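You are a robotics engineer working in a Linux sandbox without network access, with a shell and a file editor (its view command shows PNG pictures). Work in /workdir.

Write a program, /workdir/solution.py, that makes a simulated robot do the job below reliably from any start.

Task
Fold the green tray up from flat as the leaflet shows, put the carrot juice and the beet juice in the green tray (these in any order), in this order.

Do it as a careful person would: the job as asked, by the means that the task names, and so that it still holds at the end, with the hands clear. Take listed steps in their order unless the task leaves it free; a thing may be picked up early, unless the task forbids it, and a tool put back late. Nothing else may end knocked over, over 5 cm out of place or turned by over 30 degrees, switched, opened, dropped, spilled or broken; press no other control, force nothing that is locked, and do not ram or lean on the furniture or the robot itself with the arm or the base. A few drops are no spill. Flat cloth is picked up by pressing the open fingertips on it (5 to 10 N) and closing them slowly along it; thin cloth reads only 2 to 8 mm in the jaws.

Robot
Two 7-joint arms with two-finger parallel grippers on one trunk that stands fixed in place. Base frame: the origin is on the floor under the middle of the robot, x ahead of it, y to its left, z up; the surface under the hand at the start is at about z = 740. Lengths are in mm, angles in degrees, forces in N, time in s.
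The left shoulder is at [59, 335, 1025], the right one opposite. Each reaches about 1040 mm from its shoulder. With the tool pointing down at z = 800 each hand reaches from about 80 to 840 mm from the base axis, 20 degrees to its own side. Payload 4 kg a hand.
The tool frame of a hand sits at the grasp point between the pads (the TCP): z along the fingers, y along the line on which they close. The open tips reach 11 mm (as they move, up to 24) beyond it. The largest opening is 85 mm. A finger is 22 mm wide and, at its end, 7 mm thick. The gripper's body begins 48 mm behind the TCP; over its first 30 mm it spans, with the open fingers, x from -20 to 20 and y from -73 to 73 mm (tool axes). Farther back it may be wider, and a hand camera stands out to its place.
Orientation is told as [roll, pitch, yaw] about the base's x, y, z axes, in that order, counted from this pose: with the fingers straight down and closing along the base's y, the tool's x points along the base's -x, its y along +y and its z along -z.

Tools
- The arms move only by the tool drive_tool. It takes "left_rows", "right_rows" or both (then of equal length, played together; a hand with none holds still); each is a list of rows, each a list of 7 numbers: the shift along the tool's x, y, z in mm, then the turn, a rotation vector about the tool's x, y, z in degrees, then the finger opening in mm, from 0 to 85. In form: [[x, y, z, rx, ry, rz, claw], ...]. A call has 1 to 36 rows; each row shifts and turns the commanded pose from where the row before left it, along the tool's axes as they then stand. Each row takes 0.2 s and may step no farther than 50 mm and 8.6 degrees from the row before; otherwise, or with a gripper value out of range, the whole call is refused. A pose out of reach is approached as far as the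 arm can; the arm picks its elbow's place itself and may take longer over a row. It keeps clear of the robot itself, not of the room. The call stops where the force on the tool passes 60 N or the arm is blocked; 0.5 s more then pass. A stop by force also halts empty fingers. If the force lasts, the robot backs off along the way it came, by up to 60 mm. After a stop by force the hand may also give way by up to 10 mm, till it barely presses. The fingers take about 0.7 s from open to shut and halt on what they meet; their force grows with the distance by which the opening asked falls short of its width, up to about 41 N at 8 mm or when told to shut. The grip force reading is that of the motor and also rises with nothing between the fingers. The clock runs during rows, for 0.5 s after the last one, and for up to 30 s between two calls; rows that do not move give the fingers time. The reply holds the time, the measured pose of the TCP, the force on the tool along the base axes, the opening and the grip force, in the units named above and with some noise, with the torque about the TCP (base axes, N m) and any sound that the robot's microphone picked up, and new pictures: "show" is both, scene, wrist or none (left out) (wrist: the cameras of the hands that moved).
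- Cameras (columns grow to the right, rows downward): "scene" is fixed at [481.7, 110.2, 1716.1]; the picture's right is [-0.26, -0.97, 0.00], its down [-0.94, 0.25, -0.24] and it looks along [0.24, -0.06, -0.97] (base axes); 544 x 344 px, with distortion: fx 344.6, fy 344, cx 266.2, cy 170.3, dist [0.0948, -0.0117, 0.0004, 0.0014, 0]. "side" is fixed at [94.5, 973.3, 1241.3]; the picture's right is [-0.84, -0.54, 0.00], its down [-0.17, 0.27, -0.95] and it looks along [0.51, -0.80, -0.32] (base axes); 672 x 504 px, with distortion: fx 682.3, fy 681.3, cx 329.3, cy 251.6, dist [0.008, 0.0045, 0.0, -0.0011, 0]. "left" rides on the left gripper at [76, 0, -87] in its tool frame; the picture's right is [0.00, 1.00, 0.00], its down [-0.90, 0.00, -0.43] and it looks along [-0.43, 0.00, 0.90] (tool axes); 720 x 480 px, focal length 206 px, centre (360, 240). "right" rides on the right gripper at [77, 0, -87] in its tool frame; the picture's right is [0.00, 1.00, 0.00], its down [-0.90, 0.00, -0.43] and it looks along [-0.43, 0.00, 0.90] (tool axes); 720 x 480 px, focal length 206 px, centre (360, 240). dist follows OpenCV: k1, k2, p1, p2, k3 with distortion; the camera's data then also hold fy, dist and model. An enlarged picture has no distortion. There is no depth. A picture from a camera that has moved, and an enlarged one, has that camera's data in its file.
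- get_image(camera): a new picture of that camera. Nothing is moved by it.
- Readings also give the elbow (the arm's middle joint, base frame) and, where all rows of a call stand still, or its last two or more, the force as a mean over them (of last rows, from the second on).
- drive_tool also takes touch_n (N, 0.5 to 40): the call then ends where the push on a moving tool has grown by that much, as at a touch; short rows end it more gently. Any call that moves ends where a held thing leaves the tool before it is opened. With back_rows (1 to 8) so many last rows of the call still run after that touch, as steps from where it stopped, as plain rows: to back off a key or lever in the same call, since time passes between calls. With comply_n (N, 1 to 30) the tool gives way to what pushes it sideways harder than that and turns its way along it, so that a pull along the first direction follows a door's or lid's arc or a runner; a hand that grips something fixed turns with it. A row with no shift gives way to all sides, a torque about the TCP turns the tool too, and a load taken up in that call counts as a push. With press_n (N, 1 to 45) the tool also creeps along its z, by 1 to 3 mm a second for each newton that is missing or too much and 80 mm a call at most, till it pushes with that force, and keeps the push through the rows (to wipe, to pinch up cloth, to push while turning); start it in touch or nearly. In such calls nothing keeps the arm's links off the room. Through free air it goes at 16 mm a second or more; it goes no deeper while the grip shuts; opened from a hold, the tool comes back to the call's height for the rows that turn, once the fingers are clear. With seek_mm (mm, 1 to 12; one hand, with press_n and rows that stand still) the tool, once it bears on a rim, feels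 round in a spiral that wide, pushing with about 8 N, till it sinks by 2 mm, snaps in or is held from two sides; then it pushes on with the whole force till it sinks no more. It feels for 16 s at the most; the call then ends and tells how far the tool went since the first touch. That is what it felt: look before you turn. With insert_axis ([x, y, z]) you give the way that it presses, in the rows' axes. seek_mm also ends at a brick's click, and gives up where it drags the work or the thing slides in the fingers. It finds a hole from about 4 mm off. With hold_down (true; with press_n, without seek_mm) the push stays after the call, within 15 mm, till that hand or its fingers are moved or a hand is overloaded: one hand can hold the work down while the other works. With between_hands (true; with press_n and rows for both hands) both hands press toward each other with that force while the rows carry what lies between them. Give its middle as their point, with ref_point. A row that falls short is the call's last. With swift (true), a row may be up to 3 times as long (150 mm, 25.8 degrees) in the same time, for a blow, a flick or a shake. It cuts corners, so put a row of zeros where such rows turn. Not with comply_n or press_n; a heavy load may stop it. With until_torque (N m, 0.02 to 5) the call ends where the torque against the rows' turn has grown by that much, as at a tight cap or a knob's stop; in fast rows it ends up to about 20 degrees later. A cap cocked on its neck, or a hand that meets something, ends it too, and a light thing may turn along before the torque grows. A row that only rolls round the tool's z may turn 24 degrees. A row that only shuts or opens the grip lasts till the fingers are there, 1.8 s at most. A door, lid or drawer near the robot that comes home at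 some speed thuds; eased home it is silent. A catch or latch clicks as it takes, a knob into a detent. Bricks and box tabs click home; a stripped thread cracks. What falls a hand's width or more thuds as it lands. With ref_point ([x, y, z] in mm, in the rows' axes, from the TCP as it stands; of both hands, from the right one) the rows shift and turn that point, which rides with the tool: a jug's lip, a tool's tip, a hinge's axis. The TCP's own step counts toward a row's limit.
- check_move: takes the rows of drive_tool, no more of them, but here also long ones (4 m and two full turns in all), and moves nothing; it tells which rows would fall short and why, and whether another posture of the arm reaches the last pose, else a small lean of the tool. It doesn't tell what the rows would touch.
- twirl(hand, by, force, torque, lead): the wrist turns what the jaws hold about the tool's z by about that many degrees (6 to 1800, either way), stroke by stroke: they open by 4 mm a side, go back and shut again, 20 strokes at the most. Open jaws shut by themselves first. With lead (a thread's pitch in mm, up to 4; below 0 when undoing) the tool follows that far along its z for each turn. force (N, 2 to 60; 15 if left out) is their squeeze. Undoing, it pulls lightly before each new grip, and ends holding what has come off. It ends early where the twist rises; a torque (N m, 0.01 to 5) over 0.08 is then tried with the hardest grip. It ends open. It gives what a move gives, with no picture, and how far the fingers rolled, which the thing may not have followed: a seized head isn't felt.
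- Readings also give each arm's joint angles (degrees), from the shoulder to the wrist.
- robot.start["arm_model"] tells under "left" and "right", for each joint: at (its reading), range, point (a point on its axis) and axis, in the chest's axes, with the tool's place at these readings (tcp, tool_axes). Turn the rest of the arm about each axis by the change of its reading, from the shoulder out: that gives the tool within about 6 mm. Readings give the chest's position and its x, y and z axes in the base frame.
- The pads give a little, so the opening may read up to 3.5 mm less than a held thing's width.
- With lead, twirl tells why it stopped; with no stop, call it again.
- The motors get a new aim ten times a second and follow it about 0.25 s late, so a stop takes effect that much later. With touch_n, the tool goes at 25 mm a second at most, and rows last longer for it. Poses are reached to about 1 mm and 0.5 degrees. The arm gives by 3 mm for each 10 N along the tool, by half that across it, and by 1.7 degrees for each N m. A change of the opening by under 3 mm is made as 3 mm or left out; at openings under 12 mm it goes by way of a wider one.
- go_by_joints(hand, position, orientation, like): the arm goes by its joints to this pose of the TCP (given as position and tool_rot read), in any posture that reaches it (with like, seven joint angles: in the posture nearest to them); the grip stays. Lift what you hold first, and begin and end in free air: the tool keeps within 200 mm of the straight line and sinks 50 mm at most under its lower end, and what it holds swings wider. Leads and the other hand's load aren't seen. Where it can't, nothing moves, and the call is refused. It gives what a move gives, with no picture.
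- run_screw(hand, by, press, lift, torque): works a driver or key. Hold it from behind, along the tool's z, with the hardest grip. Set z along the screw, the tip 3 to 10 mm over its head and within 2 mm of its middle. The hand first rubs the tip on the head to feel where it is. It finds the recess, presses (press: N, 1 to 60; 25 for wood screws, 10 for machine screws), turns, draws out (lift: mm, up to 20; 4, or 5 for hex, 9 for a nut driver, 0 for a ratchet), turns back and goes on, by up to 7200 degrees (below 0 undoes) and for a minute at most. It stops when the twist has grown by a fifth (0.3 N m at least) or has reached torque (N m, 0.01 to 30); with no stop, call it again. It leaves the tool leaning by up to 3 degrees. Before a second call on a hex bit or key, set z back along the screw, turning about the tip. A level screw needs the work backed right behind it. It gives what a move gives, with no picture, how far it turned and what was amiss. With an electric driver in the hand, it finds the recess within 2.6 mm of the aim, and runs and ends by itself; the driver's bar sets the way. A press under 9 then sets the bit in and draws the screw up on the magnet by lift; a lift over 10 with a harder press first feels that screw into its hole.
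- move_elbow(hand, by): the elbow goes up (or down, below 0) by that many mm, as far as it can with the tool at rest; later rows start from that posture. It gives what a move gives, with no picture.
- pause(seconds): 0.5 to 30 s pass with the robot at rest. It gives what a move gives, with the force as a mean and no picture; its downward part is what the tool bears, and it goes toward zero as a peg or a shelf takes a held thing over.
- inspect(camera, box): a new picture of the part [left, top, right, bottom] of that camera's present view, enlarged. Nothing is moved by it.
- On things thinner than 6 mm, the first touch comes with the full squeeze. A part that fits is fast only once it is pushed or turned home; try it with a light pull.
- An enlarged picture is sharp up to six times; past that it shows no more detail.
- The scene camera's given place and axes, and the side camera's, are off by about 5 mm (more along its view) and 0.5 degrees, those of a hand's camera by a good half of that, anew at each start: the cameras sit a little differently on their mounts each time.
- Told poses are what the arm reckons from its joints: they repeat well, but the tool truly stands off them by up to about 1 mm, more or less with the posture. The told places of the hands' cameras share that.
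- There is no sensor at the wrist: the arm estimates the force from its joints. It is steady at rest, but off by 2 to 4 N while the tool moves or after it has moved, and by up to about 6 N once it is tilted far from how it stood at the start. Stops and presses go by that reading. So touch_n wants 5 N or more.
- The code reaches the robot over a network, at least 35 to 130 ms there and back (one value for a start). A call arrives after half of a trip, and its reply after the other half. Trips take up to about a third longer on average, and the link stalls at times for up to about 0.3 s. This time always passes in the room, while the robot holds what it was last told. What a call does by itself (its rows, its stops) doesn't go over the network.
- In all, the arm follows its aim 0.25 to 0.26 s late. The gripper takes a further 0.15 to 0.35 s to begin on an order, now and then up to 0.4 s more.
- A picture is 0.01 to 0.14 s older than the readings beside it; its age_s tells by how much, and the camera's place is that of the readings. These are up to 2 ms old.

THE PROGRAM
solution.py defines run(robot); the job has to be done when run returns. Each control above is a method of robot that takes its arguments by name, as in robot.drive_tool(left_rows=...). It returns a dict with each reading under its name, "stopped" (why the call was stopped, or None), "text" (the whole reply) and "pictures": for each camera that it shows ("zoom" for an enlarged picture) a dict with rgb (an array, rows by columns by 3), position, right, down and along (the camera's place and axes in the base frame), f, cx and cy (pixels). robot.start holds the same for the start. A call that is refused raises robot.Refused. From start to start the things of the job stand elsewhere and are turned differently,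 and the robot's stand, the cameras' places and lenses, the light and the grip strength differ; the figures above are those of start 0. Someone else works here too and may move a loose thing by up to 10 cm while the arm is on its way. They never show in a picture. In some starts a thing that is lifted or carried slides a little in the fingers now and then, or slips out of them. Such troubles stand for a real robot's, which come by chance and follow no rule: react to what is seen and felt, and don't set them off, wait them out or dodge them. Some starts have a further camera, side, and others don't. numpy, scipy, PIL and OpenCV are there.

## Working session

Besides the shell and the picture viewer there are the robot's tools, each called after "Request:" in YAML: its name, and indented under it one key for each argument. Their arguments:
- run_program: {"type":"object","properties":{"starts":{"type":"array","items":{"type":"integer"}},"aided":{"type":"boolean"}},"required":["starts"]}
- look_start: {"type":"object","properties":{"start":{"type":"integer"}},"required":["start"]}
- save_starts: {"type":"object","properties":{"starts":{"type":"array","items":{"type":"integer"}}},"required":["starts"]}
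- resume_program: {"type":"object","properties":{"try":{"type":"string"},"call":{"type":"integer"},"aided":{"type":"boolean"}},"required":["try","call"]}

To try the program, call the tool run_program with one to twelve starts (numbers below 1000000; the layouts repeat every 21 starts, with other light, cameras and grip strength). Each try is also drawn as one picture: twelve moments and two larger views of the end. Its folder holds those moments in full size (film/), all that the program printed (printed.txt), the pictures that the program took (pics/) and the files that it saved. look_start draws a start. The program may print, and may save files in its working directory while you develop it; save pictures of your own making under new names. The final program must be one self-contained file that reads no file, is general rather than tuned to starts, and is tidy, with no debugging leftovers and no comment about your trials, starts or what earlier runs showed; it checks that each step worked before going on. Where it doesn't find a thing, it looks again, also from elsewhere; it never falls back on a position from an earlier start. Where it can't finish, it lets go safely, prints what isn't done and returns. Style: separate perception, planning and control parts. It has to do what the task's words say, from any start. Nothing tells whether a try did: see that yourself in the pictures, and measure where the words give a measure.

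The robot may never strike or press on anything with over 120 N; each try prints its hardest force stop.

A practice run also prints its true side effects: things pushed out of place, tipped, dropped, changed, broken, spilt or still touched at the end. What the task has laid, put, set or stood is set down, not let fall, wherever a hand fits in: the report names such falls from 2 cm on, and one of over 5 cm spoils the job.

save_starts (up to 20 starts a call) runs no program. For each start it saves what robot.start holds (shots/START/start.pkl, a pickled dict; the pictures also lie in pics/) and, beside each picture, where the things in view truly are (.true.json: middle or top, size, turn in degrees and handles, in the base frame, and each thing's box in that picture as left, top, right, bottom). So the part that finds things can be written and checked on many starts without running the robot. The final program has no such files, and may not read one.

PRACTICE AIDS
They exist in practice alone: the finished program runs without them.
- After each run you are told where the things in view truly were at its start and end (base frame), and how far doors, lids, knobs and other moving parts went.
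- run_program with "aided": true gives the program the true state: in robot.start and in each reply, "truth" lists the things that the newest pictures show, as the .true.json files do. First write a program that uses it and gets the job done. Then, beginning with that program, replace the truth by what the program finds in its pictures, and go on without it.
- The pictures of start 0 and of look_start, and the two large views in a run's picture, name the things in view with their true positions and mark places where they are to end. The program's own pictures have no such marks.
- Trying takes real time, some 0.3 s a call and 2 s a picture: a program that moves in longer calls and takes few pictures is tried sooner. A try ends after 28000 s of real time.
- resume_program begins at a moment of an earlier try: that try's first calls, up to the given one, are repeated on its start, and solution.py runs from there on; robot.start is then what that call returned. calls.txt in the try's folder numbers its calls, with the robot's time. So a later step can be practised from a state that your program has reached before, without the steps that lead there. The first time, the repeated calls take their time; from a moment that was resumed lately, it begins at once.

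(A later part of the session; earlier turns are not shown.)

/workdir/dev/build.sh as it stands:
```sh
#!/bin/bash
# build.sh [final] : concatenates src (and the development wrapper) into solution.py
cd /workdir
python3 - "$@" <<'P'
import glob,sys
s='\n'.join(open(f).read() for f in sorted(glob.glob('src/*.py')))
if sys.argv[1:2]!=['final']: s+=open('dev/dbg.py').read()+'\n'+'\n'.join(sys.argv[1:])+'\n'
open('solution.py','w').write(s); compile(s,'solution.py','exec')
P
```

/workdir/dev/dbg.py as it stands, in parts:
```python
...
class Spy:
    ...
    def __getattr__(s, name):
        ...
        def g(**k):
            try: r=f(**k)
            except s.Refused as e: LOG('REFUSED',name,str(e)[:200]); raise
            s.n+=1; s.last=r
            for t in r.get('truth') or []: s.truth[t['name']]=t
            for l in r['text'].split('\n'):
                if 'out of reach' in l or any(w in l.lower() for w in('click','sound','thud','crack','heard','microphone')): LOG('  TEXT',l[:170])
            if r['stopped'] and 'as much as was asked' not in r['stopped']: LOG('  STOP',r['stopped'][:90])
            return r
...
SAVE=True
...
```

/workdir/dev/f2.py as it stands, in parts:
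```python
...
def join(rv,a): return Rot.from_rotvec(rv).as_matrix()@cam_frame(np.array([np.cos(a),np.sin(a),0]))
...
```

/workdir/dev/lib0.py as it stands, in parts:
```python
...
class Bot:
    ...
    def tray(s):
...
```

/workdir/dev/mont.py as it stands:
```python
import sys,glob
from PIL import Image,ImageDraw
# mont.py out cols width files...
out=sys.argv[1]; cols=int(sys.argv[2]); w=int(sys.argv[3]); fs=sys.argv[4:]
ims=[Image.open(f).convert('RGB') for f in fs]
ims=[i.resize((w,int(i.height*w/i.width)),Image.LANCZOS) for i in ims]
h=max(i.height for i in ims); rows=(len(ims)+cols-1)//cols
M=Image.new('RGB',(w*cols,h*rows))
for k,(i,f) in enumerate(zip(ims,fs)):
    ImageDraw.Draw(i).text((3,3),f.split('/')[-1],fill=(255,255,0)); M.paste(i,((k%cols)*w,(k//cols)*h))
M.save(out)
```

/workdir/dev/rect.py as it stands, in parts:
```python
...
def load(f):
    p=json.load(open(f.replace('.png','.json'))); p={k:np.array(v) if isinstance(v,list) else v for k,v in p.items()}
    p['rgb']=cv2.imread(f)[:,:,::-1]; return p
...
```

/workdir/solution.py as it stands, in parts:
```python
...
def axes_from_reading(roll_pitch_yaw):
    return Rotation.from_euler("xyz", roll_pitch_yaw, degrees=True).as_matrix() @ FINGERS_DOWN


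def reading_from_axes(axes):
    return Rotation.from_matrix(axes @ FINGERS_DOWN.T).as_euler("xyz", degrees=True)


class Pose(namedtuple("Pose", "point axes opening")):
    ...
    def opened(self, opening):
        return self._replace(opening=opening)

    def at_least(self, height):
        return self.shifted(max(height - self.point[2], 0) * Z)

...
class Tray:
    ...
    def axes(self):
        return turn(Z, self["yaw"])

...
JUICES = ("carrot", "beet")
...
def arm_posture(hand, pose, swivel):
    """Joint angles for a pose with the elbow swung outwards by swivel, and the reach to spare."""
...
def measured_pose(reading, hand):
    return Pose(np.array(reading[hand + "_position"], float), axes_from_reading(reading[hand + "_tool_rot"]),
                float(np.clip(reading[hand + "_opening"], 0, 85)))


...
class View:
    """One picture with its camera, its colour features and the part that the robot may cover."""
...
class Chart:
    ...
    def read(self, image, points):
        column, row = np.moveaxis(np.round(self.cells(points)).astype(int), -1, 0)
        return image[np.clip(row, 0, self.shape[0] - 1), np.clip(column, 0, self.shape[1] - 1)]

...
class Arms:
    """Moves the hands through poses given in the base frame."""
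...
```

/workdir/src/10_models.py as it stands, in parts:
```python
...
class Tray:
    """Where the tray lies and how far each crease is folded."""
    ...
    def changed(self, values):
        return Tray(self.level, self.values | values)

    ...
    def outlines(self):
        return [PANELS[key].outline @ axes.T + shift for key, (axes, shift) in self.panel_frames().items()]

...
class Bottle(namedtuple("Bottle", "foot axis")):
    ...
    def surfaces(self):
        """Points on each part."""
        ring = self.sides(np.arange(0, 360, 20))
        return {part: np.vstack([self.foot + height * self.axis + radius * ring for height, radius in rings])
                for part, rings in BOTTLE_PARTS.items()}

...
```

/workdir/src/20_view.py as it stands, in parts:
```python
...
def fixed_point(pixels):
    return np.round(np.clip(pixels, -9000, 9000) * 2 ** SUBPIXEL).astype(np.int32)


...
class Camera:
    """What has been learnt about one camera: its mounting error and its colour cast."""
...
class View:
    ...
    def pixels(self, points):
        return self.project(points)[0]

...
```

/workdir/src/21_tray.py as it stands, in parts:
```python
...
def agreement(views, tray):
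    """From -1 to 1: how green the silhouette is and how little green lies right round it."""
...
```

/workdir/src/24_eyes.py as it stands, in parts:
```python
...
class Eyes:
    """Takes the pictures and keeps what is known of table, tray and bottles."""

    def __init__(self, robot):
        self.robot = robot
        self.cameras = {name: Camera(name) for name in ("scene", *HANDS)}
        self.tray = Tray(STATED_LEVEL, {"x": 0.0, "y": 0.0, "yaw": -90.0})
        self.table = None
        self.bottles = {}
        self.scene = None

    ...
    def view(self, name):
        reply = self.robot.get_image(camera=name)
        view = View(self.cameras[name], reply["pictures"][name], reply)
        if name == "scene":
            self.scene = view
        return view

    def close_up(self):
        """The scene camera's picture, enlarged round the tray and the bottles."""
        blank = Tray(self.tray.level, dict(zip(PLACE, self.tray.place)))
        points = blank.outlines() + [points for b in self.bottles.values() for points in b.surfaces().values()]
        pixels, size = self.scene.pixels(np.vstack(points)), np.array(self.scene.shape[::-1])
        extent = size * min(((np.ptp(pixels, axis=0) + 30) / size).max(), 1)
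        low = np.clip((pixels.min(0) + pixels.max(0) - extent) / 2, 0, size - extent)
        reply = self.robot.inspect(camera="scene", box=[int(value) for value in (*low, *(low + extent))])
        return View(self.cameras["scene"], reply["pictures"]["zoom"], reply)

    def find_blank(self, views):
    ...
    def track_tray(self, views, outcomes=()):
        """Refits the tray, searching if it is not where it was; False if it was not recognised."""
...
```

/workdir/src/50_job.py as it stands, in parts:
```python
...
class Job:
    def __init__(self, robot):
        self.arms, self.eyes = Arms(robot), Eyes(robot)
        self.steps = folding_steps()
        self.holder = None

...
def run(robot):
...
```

```bash
cd /workdir; python3 - <<'E'
p='src/24_eyes.py'; s=open(p).read()
s=s.replace('''    def __init__(self, robot):
        self.robot = robot
''','''    def __init__(self, robot, arms):
        self.robot, self.arms = robot, arms
''').replace('''        reply = self.robot.get_image(camera=name)
        view = View(self.cameras[name], reply["pictures"][name], reply)''','''        view = View(self.cameras[name], self.robot.get_image(camera=name)["pictures"][name], self.arms.reading)''').replace('reply["pictures"]["zoom"], reply)','reply["pictures"]["zoom"], self.arms.reading)')
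open(p,'w').write(s)
p='src/50_job.py'; s=open(p).read()
s=s.replace("self.arms, self.eyes = Arms(robot), Eyes(robot)","self.arms = Arms(robot)\n        self.eyes = Eyes(robot, self.arms)")
open(p,'w').write(s)
p='dev/dbg.py'; s=open(p).read()
s=s.replace("s.n+=1; s.last=r\n","s.n+=1; s.last=r if 'clock' in r else s.last\n")
open(p,'w').write(s)
E
dev/build.sh FORCE=True
cat > /tmp/fake.py <<'E'
# dry run against a fake robot that only integrates rows and always shows the start pictures
import pickle,sys,os
os.makedirs('/tmp/fk',exist_ok=True); os.chdir('/tmp/fk')
exec(open('/workdir/solution.py').read()); SAVE=False
class R:
    class Refused(Exception): pass
    def __init__(s):
        s.start=pickle.load(open('/workdir/shots/8/start.pkl','rb')); s.r={k:v for k,v in s.start.items() if k!='pictures'}
    def set(s,h,p):
        s.r=dict(s.r); s.r[h+'_position']=p.point.tolist(); s.r[h+'_tool_rot']=reading_from_axes(p.axes).tolist(); s.r[h+'_opening']=p.opening
        s.r[h+'_joint angles']=arm_posture(h,p,25)[0].tolist(); s.r[h+'_force']=[0,0,12. if p.point[2]<762 else 0]
    def drive_tool(s,touch_n=None,**k):
        (h,rows),=k.items(); h=h[:-5]; p=measured_pose(s.r,h); assert len(rows)<=36; st=None
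        for r in rows:
            assert np.linalg.norm(r[:3])<=50 and np.linalg.norm(r[3:6])<=8.6 and 0<=r[6]<=85
            p=Pose(p.point+p.axes@r[:3],p.axes@Rotation.from_rotvec(r[3:6],degrees=True).as_matrix(),r[6])
        if touch_n and p.point[2]<750: p=p.at_least(765.6); st='as much as was asked'
        if p.opening==43: p=p.opened(51)
        s.set(h,p); return dict(s.r,stopped=st)
    def go_by_joints(s,hand,position,orientation,like):
        s.set(hand,Pose(np.array(position),axes_from_reading(orientation),s.r[hand+'_opening'])); return s.r
    def get_image(s,camera): return dict(pictures={camera:s.start['pictures'][camera]},text='',stopped=None)
    def inspect(s,camera,box): return dict(pictures={'zoom':s.start['pictures'][camera]},text='',stopped=None)
_tt=Eyes.track_tray
def tt(s,v,o=()):
    t=s.tray; _tt(s,v,o); s.tray=t; return True
Eyes.track_tray=tt
_c=Eyes.calibrate
def c(s,v):
    _c(s,v); s.find_blank([s.scene]); return True
Eyes.calibrate=c
_fb=Eyes.find_blank
Eyes.find_blank=lambda s,v:_fb(s,[s.scene])
_tb=Eyes.track_bottles
def tb(s,v,but=None):
    if not s.bottles: _tb(s,v)
    return list(JUICES)
Eyes.track_bottles=tb
run(R())
E
timeout 500 python3 /tmp/fake.py 2>&1 | cut -c1-150 | grep -v "  F \| tray " | tail -40
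```

```text
[24|0] calibrate True level 740.0 [np.float32(0.86), np.float32(0.86), np.float32(0.91), np.float32(0.91), np.float32(0.97)] [658.    6.7 -84.8]
[25|0]  bottle carrot True [864.8 143.  806. ]  like 0.80
[25|0]  bottle beet True [816.  -48.2 806. ]  like 0.57
[25|0] slide [658.    6.7 -84.8] -> [562.   90.7 -94.8] left
[38|0]  slid [562.   90.7 -94.8]
[38|0] raise the near wall r [ 0 -1]  m14
[68|0] raise the far wall l [ 0 -1]  m13
[99|0] turn in the near right ear r [ 0 -1]  m14
[124|0] turn in the far right ear r [ 0 -1]  m14
[134|0] turn in the near left ear l [ 0 -1]  m14
[158|0] turn in the far left ear l [ 0 -1]  m14
[168|0] raise the left end l [1 0]  m14
[185|0] lock the left end l [ 0 -1]  m14
[204|0] raise the right end r [-1  0]  m14
[235|0] lock the right end r [ 0 -1]  m14
[260|0] pick beet Grasp(hand='left', angle=np.float64(180.0), lean=np.float64(45.0), camera=1)
[270|0]  grip 51.0 0.1
[278|0]  placed [47.   0.   1.6]
[282|0] pick carrot Grasp(hand='left', angle=np.float64(120.0), lean=np.float64(45.0), camera=1)
[292|0]  grip 51.0 0.1
[300|0]  placed [-47.   -0.    1.6]
[304|0] end [562.   90.7 -94.8] real 32s cpu 32s
```

Request:
run_program:
  starts: [8]
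  aided: true

```text
start 8: the program ran to its end; ended at 462 s after 271 calls; force stops 0; side effects: none; picture: runs/024_start8/film.png
truly, at the start (base frame, mm): green tray middle [658.0, 7.0, 741.0], turned -85.0 degrees; carrot juice middle [866.0, 142.0, 806.0], turned 97.0 degrees; green tray inside top [662.0, 7.0, 742.0], turned -85.0 degrees; beet juice middle [817.0, -51.0, 806.0], turned 156.0 degrees; juicing bowl middle [640.0, -279.0, 776.0], turned 0.0 degrees; green tray right front ear middle [588.0, -113.0, 741.0], turned to -0.0 degrees (shut 90.0, open 0.0); green tray right inner wall middle [673.0, -166.0, 741.0], turned to -0.0 degrees (shut 90.0, open 0.0); green tray right wall top middle [671.0, -138.0, 741.0], turned to -0.0 degrees (shut 90.0, open 0.0); wiper cage middle [575.0, -413.0, 765.0], turned -90.0 degrees; green tray right outer wall middle [668.0, -110.0, 741.0], turned to 0.0 degrees (shut 90.0, open 0.0); green tray left inner wall middle [643.0, 179.0, 741.0], turned to -0.0 degrees (shut 90.0, open 0.0); green tray left front ear middle [568.0, 112.0, 741.0], turned to -0.0 degrees (shut 90.0, open 0.0); green tray front wall middle [576.0, 0.0, 741.0], turned to -0.0 degrees (shut 90.0, open 0.0); green tray left wall top middle [646.0, 151.0, 741.0], turned to -0.0 degrees (shut 90.0, open 0.0); green tray left outer wall middle [648.0, 123.0, 741.0], turned to 0.0 degrees (shut 90.0, open 0.0); cone strainer middle [706.0, -412.0, 768.0], turned -90.0 degrees
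truly, at the end (base frame, mm): green tray middle [570.0, 71.0, 741.0], turned -91.0 degrees; carrot juice middle [866.0, 142.0, 806.0], turned 97.0 degrees; green tray inside top [574.0, 71.0, 742.0], turned -91.0 degrees; beet juice middle [817.0, -51.0, 806.0], turned 156.0 degrees; wiper cage middle [575.0, -413.0, 765.0], turned -90.0 degrees; green tray left inner wall middle [572.0, 174.0, 800.0], turned to 64.2 degrees (shut 90.0, open 0.0); green tray left wall top middle [573.0, 195.0, 784.0], turned to 31.6 degrees (shut 90.0, open 0.0); green tray left front ear middle [539.0, 162.0, 767.0], turned to 84.7 degrees (shut 90.0, open 0.0); green tray left outer wall middle [572.0, 178.0, 761.0], turned to 50.4 degrees (shut 90.0, open 0.0); juicing bowl middle [640.0, -279.0, 776.0], turned 0.0 degrees; green tray left back ear middle [605.0, 161.0, 767.0], turned to 85.0 degrees (shut 90.0, open 0.0); green tray front wall middle [513.0, 72.0, 767.0], turned to 86.8 degrees (shut 90.0, open 0.0); green tray right inner wall middle [567.0, -102.0, 742.0], turned to -0.0 degrees (shut 90.0, open 0.0); cone strainer middle [706.0, -412.0, 768.0], turned -90.0 degrees; green tray right wall top middle [567.0, -74.0, 741.0], turned to 1.0 degrees (shut 90.0, open 0.0); green tray right front ear middle [535.0, -19.0, 767.0], turned to 85.5 degrees (shut 90.0, open 0.0)
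truly, parts that move: green tray right front ear turns from 90 (shut) to 0 (open) degrees: -0 at the start, -77.9 to 159.5 on the way, 85.5 at the end; green tray right inner wall turns from 90 (shut) to 0 (open) degrees: -0 at the start, -0 to -0 on the way, -0 at the end; green tray right wall top turns from 90 (shut) to 0 (open) degrees: -0 at the start, -0 to 1.1 on the way, 1 at the end; green tray right outer wall turns from 90 (shut) to 0 (open) degrees: 0 at the start, 0 to 0 on the way, 0 at the end; green tray left inner wall turns from 90 (shut) to 0 (open) degrees: -0 at the start, -0 to 122 on the way, 64.2 at the end; green tray left front ear turns from 90 (shut) to 0 (open) degrees: -0 at the start, -77.9 to 149.4 on the way, 84.7 at the end; green tray front wall turns from 90 (shut) to 0 (open) degrees: -0 at the start, -0 to 165.2 on the way, 86.8 at the end; green tray left wall top turns from 90 (shut) to 0 (open) degrees: -0 at the start, -0 to 65.3 on the way, 31.6 at the end
ue [809.2 -47.8 805.4]  like 0.77 [-7.8  3.2] 0
[124|240]  tray 0.97 [569.7  69.2 -90.1] err[-1.3  0.2 -0.1] FW=84/84 RFE=84/86
[124|240]   F 7,25 0,-0 2,-1
[124|240] turn in the far right ear r [ 0 -1]  m14
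[134|256]  tray 0.97 [568.   69.1 -91.1] err[-2.  -0.9 -0.1] BW=83/83 RBE=83/78
[134|256]   F 0,-0 2,0
[134|256] turn in the near left ear l [ 0 -1]  m14
[135|258]   STOP stopped in row 3 (left hand): the held thing left the tool; the commanded pose is now the 
[159|297]  tray 0.97 [568.   71.2 -91.2] err[-2.   1.2 -0.2] LFE=85/77
[159|297]   F 7,22 3,-0 2,-1
[159|297] turn in the far left ear l [ 0 -1]  m14
[169|314]  tray 0.97 [568.   71.  -91.1] err[-2.   0.  -0.1] LBE=80/75
[169|314]   F 3,0 1,-0
[169|314] raise the left end l [1 0]  m13
[186|344]  tray 0.97 [568.9  70.5 -91. ] err[-1.1 -0.5  0. ] FW=80/80 BW=78/78 LOW=38/42 LWT=4/1
[186|344]   F 6,2 6,-1 7,-0 7,-1 4,-0 3,0 3,-1
[186|344] lock the left end l [ 0 -1]  m14
[205|375]  tray 0.98 [568.9  71.8 -91. ] err[-1.1  0.8  0. ] LFE=85/80 LBE=79/80 LOW=48/50 LWT=88/32 LIW=92/64
[205|375]   F 3,1 3,2 3,2 2,0 2,1 1,-0 2,3 1,3 3,3
[205|375] lock the left end l [ 0 -1] try 1 m14
[217|390]  tray 0.98 [569.1  71.8 -91. ] err[-0.9  0.8  0. ] LWT=70/32
Could not lock the left end yet: the fingers bear on something.
[217|390] lock the left end l [ 0 -1] try 2 m14
[229|405]  tray 0.98 [569.4  72.  -91. ] err[-1.6  1.   0. ] LWT=55/32 LIW=45/64
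Could not lock the left end yet: the fingers bear on something.
[229|405] lock the left end l [ 0 -1] try 3 m14
[241|420]  tray 0.98 [569.4  72.1 -91. ] err[-1.6  1.1  0. ] LIW=41/64
Could not lock the left end yet: the fingers bear on something.
[241|420] lock the left end l [ 0 -1] try 4 m14
[253|435]  tray 0.98 [569.4  72.1 -91. ] err[-1.6  1.1  0. ]
Could not lock the left end yet: the fingers bear on something.
[253|435] lock the left end l [ 0 -1] try 5 m14
[265|451]  tray 0.97 [570.6  72.1 -90.9] err[-0.4  0.1  0.1] FW=86/87 BW=88/87 LFE=84/85 LBE=79/85
Could not lock the left end yet: the fingers bear on something.
Stopped: it was not possible to lock the left end.
[267|456]   STOP stopped in row 3 (right hand): the held thing left the tool; the commanded pose is now the
Not done: lock the left end; raise the right end; lock the right end; put the carrot juice in the tray; put the beet juice in the tray.
[271|462] end [570.6  72.1 -90.9] err[0.6 1.1 0.1] FW=86/87 BW=88/87 LFE=84/85 LBE=79/85 LOW=49/50 LWT=54/32 LIW=44/64 RFE=85/86 RBE=83/78 real 689s cpu 19s
```

```bash
cd /workdir; head -32 runs/024_start8/printed.txt | cut -c1-200; ls runs/024_start8 | head -50; sed -n 186,206p runs/024_start8/calls.txt
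```

```text
[24|48] calibrate True level 739.4 [np.float32(0.98), np.float32(0.97), np.float32(0.98), np.float32(0.97), np.float32(0.98)] [656.8   6.6 -85. ] err[-2.2  0.6  0. ]
[25|48]  bottle carrot True [861.5 140.8 805.4]  like 0.80 [-4.5 -1.2] 0
[25|48]  bottle beet True [813.8 -50.5 805.4]  like 0.56 [-3.2  0.5] 0
[25|48] slide [656.8   6.6 -85. ] -> [560.8  78.6 -95. ] left
[38|70]  slid [561.8  68.  -93.8] err[-1.2 -0.   0.2]
[38|70] raise the near wall r [ 0 -1]  m13
[51|102]  tray 0.85 [561.8  67.2 -93.7] err[-1.2 -0.8  0.3]
[61|126]   STOP stopped in row 6 (right hand): the held thing left the tool; the commanded pose is now the
[70|138]  tray 0.67 [567.3  66.8 -93. ] err[-0.7 -0.2  0. ] FW=89/90 LFE=-40/-39 RFE=-49/-39
[70|138]   F 7,24 6,2 5,-0 5,1 4,-1 4,-1 6,10 13,28 2,0 1,-0 2,0
[70|138] raise the far wall l [ 0 -1]  m13
[101|200]  tray 0.82 [564.8  69.8 -92.4] err[-1.2  0.8 -0.4] BW=87/87 LBE=-38/-38 RFE=-39/-39 RBE=-38/-38
[101|200]   F 8,25 10,1 10,-1 11,1 11,-1 9,0 6,18 3,26 2,0 1,0 2,0
[101|200] turn in the near right ear r [ 0 -1]  m14
[108|213]  bottle beet True [809.2 -47.8 805.4]  like 0.77 [-7.8  3.2] 0
[124|240]  tray 0.97 [569.7  69.2 -90.1] err[-1.3  0.2 -0.1] FW=84/84 RFE=84/86
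[124|240]   F 7,25 0,-0 2,-1
[124|240] turn in the far right ear r [ 0 -1]  m14
[134|256]  tray 0.97 [568.   69.1 -91.1] err[-2.  -0.9 -0.1] BW=83/83 RBE=83/78
[134|256]   F 0,-0 2,0
[134|256] turn in the near left ear l [ 0 -1]  m14
[135|258]   STOP stopped in row 3 (left hand): the held thing left the tool; the commanded pose is now the 
[159|297]  tray 0.97 [568.   71.2 -91.2] err[-2.   1.2 -0.2] LFE=85/77
[159|297]   F 7,22 3,-0 2,-1
[159|297] turn in the far left ear l [ 0 -1]  m14
[169|314]  tray 0.97 [568.   71.  -91.1] err[-2.   0.  -0.1] LBE=80/75
[169|314]   F 3,0 1,-0
[169|314] raise the left end l [1 0]  m13
[186|344]  tray 0.97 [568.9  70.5 -91. ] err[-1.1 -0.5  0. ] FW=80/80 BW=78/78 LOW=38/42 LWT=4/1
[186|344]   F 6,2 6,-1 7,-0 7,-1 4,-0 3,0 3,-1
[186|344] lock the left end l [ 0 -1]  m14
[205|375]  tray 0.98 [568.9  71.8 -91. ] err[-1.1  0.8  0. ] LFE=85/80 LBE=79/80 LOW=48/50 LWT=88/32 LIW=92/64
calls.txt
film
film.png
look_024_cal.pkl
look_030_tray.pkl
look_038_tray.pkl
look_043_tray.pkl
look_051_tray.pkl
look_070_tray.pkl
look_077_tray.pkl
look_084_tray.pkl
look_101_tray.pkl
look_108_tray.pkl
look_115_tray.pkl
look_124_tray.pkl
look_134_tray.pkl
look_143_tray.pkl
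look_150_tray.pkl
look_159_tray.pkl
look_169_tray.pkl
look_186_tray.pkl
look_205_tray.pkl
look_217_tray.pkl
look_229_tray.pkl
look_241_tray.pkl
look_253_tray.pkl
look_265_tray.pkl
pics
printed.txt
solution.py
186 344.2 s get_image
187 349.9 s go_by_joints
188 351.4 s drive_tool
189 352.9 s drive_tool
190 354.9 s drive_tool
191 357.4 s drive_tool
192 359.5 s drive_tool
193 360.7 s drive_tool
194 361.9 s drive_tool
195 363.0 s drive_tool
196 365.6 s drive_tool
197 367.4 s drive_tool
198 368.6 s drive_tool
199 369.8 s drive_tool
200 371.9 s drive_tool
201 373.7 s drive_tool
202 374.9 s drive_tool
203 375.0 s inspect
204 375.2 s get_image
205 375.3 s get_image
206 378.0 s drive_tool
```

View /workdir/runs/024_start8/film.png

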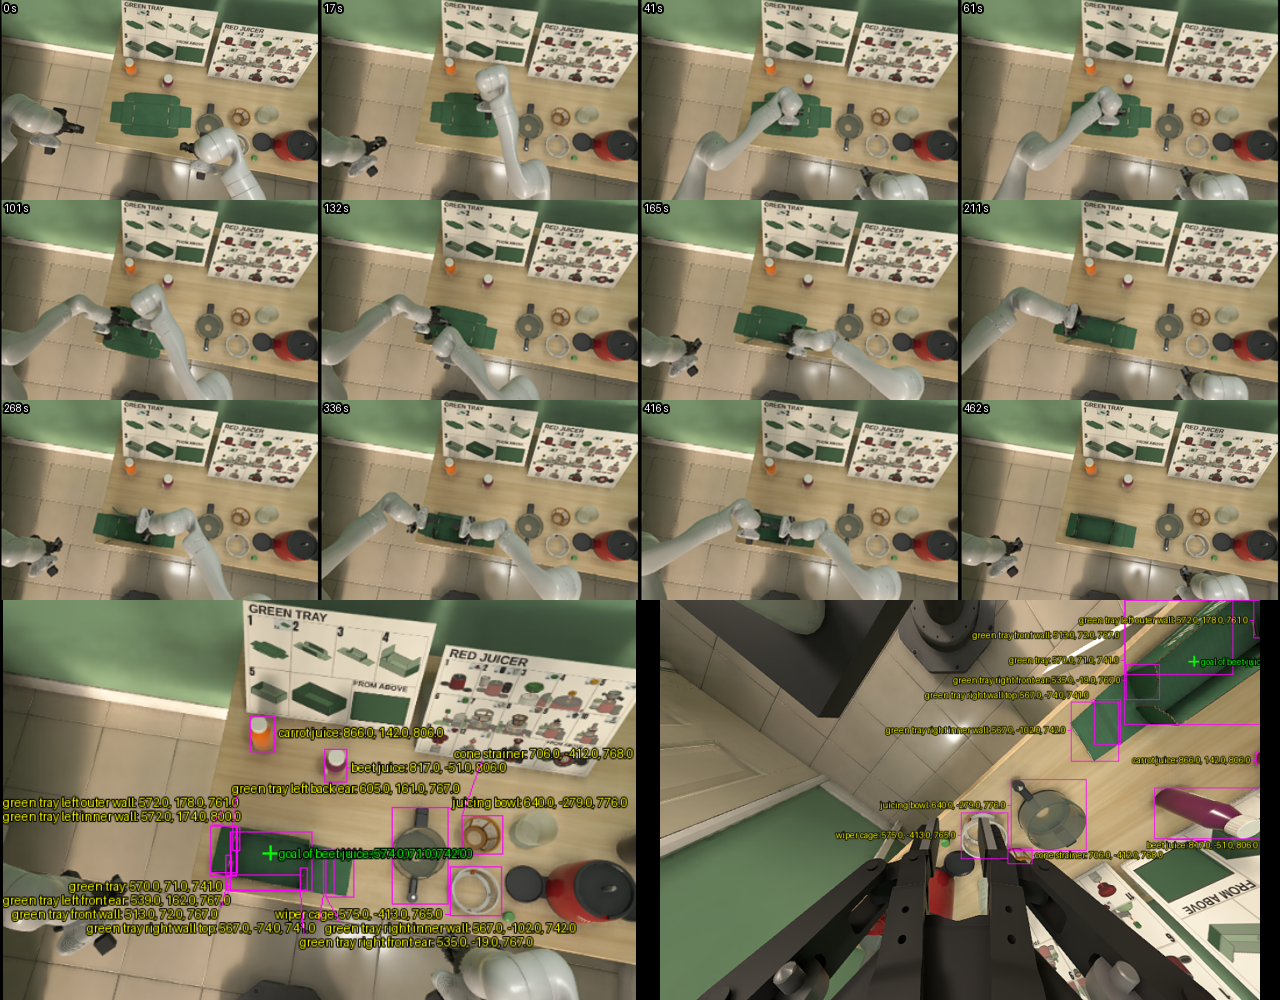

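```bash
cd /workdir; cut -c1-150 runs/022_start8/printed.txt; diff <(sed -n '/def end(/,/def wall3/p' runs/022_start8/solution.py) <(sed -n '/def end(/,/def wall3/p' dev/f3.py); tail -8 runs/022_start8/solution.py;  python3 dev/mont.py m.png 3 520 runs/024_start8/pics/20[345]_*.png
```

```text
slid      | 563.0 21.0 -87.0 0 F0,-1,1 H-1
hold      | F-0,-0,1 H22
arc      FW=27 | 566.0 21.0 -87.0 0 F-0,-4,-2 H21
170      FW=153 LFE=-31 RFE=-31 | F4,-12,18 H20
z2       FW=164 LFE=-75 RFE=-75 | F4,-12,19 H20
z-5      FW=166 LFE=-80 RFE=-80 | F6,-15,30 H20
  STOPPED stopped in row 7 (right hand): the held thing left the tool; the commanded pose is now the measured one
free     FW=126 LFE=-40 RFE=-40 | F-1,0,-0 H3
hold     FW=90 | 567.0 20.0 -87.0 0 F-1,0,0 H27
arc      BW=28 | F-2,5,-1 H29
170      BW=150 LBE=-23 RBE=-23 | F-0,1,18 H28
z2       BW=163 LBE=-72 RBE=-72 | F1,-1,17 H28
z-10     BW=165 LBE=-79 RBE=-79 | F4,-7,32 H28
  STOPPED stopped in row 6 (right hand): the held thing left the tool; the commanded pose is now the measured one
free     BW=135 LBE=-39 RBE=-39 | F-2,-1,-0 H4
hold     BW=90 | 566.0 19.0 -87.0 0 F-2,-1,1 H20
ear0     RFE=-1 | F-2,-1,-0 H20
ear60    FW=92 RFE=55 | 568.0 19.0 -87.0 0 F2,-4,0 H19
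ear110   FW=91 RFE=121 | 568.0 20.0 -86.0 0 F0,-2,1 H19
ear150   FW=86 RFE=152 | F-1,-0,0 H19
earfree  FW=82 RFE=78 | F-2,0,-1 H19
ear0     RBE=-1 | F-2,2,2 H18
ear60    BW=93 RBE=45 | 566.0 20.0 -88.0 0 F5,7,1 H19
ear110   BW=92 RBE=125 RWT=1 | 565.0 22.0 -88.0 0 F0,-1,1 H19
ear150   BW=84 RBE=155 | 565.0 21.0 -88.0 0 F-3,-1,1 H19
earfree  RBE=82 | F-1,1,0 H19
ears      | F-2,-0,0 H19
arc      RIW=10 ROW=12 RWT=10 | F0,-1,-0 H19
r-3      RBE=89 RFE=89 RIW=5 ROW=89 RWT=6 | F0,-0,1 H19
free     RBE=82 RFE=78 RIW=1 ROW=42 RWT=1 | F-1,-1,-1 H19
up       RBE=84 RFE=83 RIW=26 ROW=58 RWT=44 | F0,-1,2 H19
top45    RBE=89 RFE=89 RIW=20 ROW=86 RWT=36 | F-2,-0,2 H19
top90    RBE=90 RFE=90 RIW=28 ROW=90 RWT=64 | F-2,1,3 H19
46 32.8 0.2 FW=83 RIW=30 RWT=78 | F-1,1,2 H19
38 36.0 0.6 RIW=31 RWT=87 | F-2,-0,2 H19
32 36.0 0.2 BW=84 FW=84 RIW=35 RWT=92 | F-2,-0,2 H19
25 30.1 0.8 RIW=46 RWT=94 | F-3,1,2 H19
21 24.5 0.3 FW=85 RIW=56 RWT=96 | F-3,0,1 H19
18 18.7 1.1 BW=85 RIW=66 ROW=89 RWT=98 | F-3,0,3 H19
17 15.1 12.4 RIW=73 RWT=93 | 565.0 20.0 -89.0 0 F-5,0,4 H19
  STOPPED stopped in row 3 (right hand): the held thing left the tool; the commanded pose is now the measured one
17 8.8 0.1 RIW=97 RWT=82 | F-1,0,1 H2
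17 7.9 0.4 RIW=96 RWT=84 | 566.0 20.0 -88.0 0 F-2,-1,0 H2
17 6.5 12.1 RIW=94 RWT=86 | 566.0 17.0 -88.0 0 F-3,0,0 H2
free     RIW=93 | F-2,-0,1 H2
end       | F-2,0,1 H3
    e.park('right'); e.upd()
    e.hold2('left',e.P(-28,-20,0),RL); e.log('hold')
    e.wall3('right','back wall',1,-e.v,20,-10)
    e.park('right'); e.look()
    e.hold2('left',e.P(-35,0,0),cam_frame(e.u,-e.u,25),op=30,depth=12); e.log('hold'); e.snap()
    R=cam_frame(-e.v)
    e.ear3('right',1,-1,R); e.ear3('right',1,1,R); e.up('right'); e.look(); e.log('ears')
    e.end('right',1,-e.u,-e.v); e.park('right'); e.look(); e.log('end')Traceback (most recent call last):
  File "/workdir/dev/mont.py", line 5, in <module>
    ims=[Image.open(f).convert('RGB') for f in fs]
         ~~~~~~~~~~^^^
    fp = builtins.open(filename, "rb")
FileNotFoundError: [Errno 2] No such file or directory: 'runs/024_start8/pics/20[345]_*.png'
```

View /workdir/m.png

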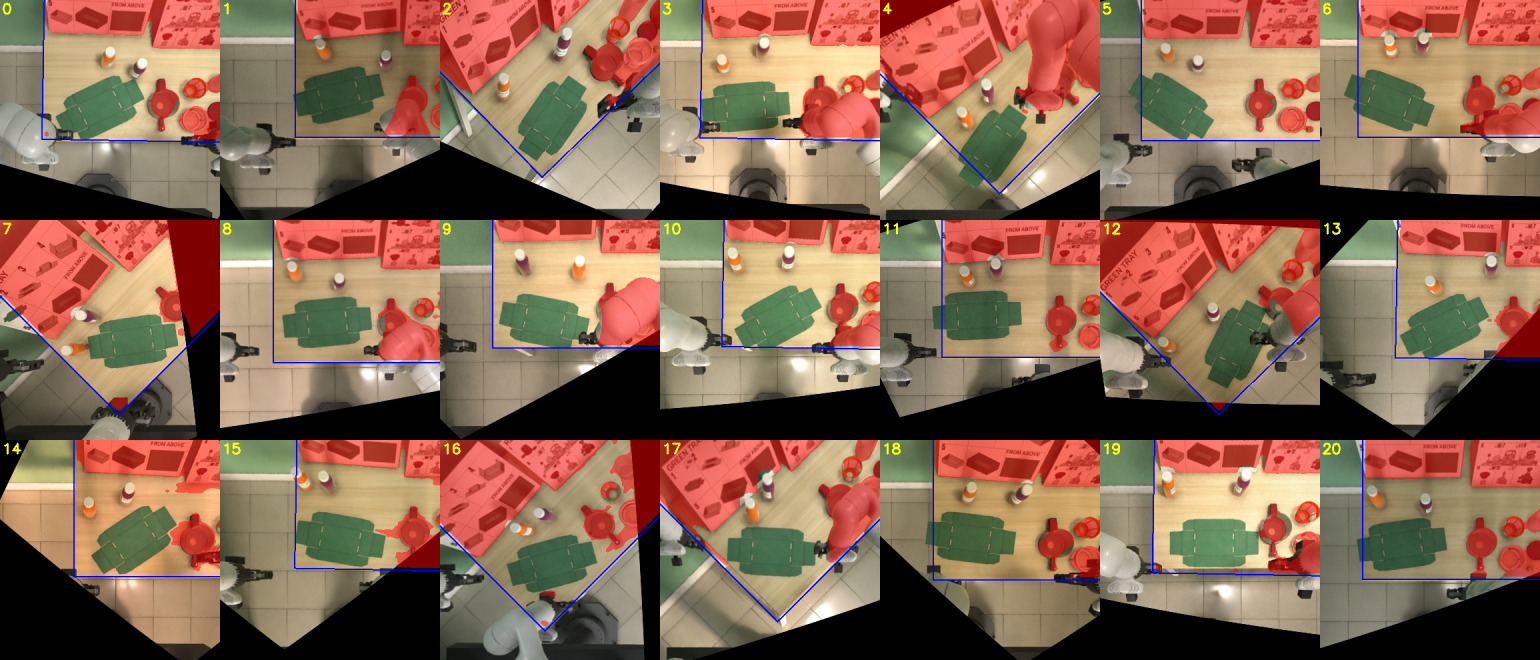

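```bash
cd /workdir; cat > dev/ld.py <<'E'
import pickle,json,glob,time,sys
exec(''.join(open(f).read() for f in sorted(glob.glob('/workdir/src/*.py'))))
np.set_printoptions(precision=1,suppress=True,linewidth=200)
NAMES={('wall',-1):'front wall',('wall',1):'back wall'}
for su,e in((-1,'left'),(1,'right')):
    NAMES.update({('ear',su,-1):e+' front ear',('ear',su,1):e+' back ear',('outer',su):e+' outer wall',('top',su):e+' wall top',('inner',su):e+' inner wall'})
def load(f):
    d=pickle.load(open(f,'rb')); cams={}; views=[]
    for name,mount,cast,pic,reading in d['views']:
        c=cams.setdefault(name,Camera(name)); c.mount=mount; c.cast=cast
        views.append(View(c,{**pic,'rgb':cv2.imdecode(pic['rgb'],1)},reading))
    e=Eyes(None,None); e.cameras.update(cams); e.tray=Tray(d['level'],d['tray']); e.bottles={j:Bottle(*b) for j,b in d['bottles'].items()}
    return d,e,views
def truth_tray(d,tray):
    return tray.changed({k:d['truth']['green tray '+n]['now'] for k,n in NAMES.items() if 'green tray '+n in d['truth']})
def overlay(v,tray,bottles=(),width=520,crop=True,mask=True):
    im=v.picture['rgb'][...,::-1].copy()
    pts=v.pixels(np.vstack(tray.outlines())); H,W=v.shape
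    lo,hi=(np.clip(pts.min(0)-30,0,[W-50,H-50]),np.clip(pts.max(0)+30,50,[W,H])) if crop else (np.zeros(2),np.array([W,H]))
    c=(lo+hi)/2; half=max((hi-lo)[0],(hi-lo)[1]*1.5)/2; k=width/2/half; size=(width,width*2//3)
    M=np.array([[k,0,width/2-c[0]*k],[0,k,size[1]/2-c[1]*k]]); im=cv2.warpAffine(im,M,size,flags=cv2.INTER_CUBIC)
    tf=lambda p:fixed_point(p*k+M[:,2])
    if mask:
        for cnt in cv2.findContours(v.hidden.astype(np.uint8),cv2.RETR_LIST,cv2.CHAIN_APPROX_SIMPLE)[0]: cv2.polylines(im,[tf(cnt[:,0].astype(float))],True,(0,0,255),1,shift=4)
        for o in tray.outlines(): cv2.polylines(im,[tf(v.pixels(o))],True,(0,255,255),1,cv2.LINE_AA,shift=4)
        for b in bottles:
            for p in b.surfaces().values(): cv2.polylines(im,[cv2.convexHull(tf(v.pixels(p)))],True,(255,255,0),1,cv2.LINE_AA,shift=4)
    return im
def sheet(rows,out='/workdir/m.png'):
    n=max(map(len,rows)); cv2.imwrite(out,np.vstack([np.hstack(r+[r[0]*0]*(n-len(r))) for r in rows]))
E
cat > dev/ov.py <<'E'
exec(open('/workdir/dev/ld.py').read())
rows=[]; opts=[a for a in sys.argv[1:] if a[0]=='-']
for f in sys.argv[1:]:
    if f[0]=='-': continue
    d,e,views=load(f); ok=e.track_tray(views,d.get('outcomes',()))
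    print(f[-22:],ok,[round(float(agreement([v],e.tray)),2) for v in views])
    rows.append([overlay(v,e.tray,e.bottles.values(),crop='-full' not in opts,mask='-raw' not in opts) for v in views])
sheet(rows)
E
python3 dev/ov.py runs/024_start8/look_{070,101,205}_tray.pkl
```

```text
art8/look_070_tray.pkl True [0.85, 0.43, 0.96]
art8/look_101_tray.pkl True [0.88, 0.93, 0.57]
art8/look_205_tray.pkl True [0.93, 0.93, 0.98]
```

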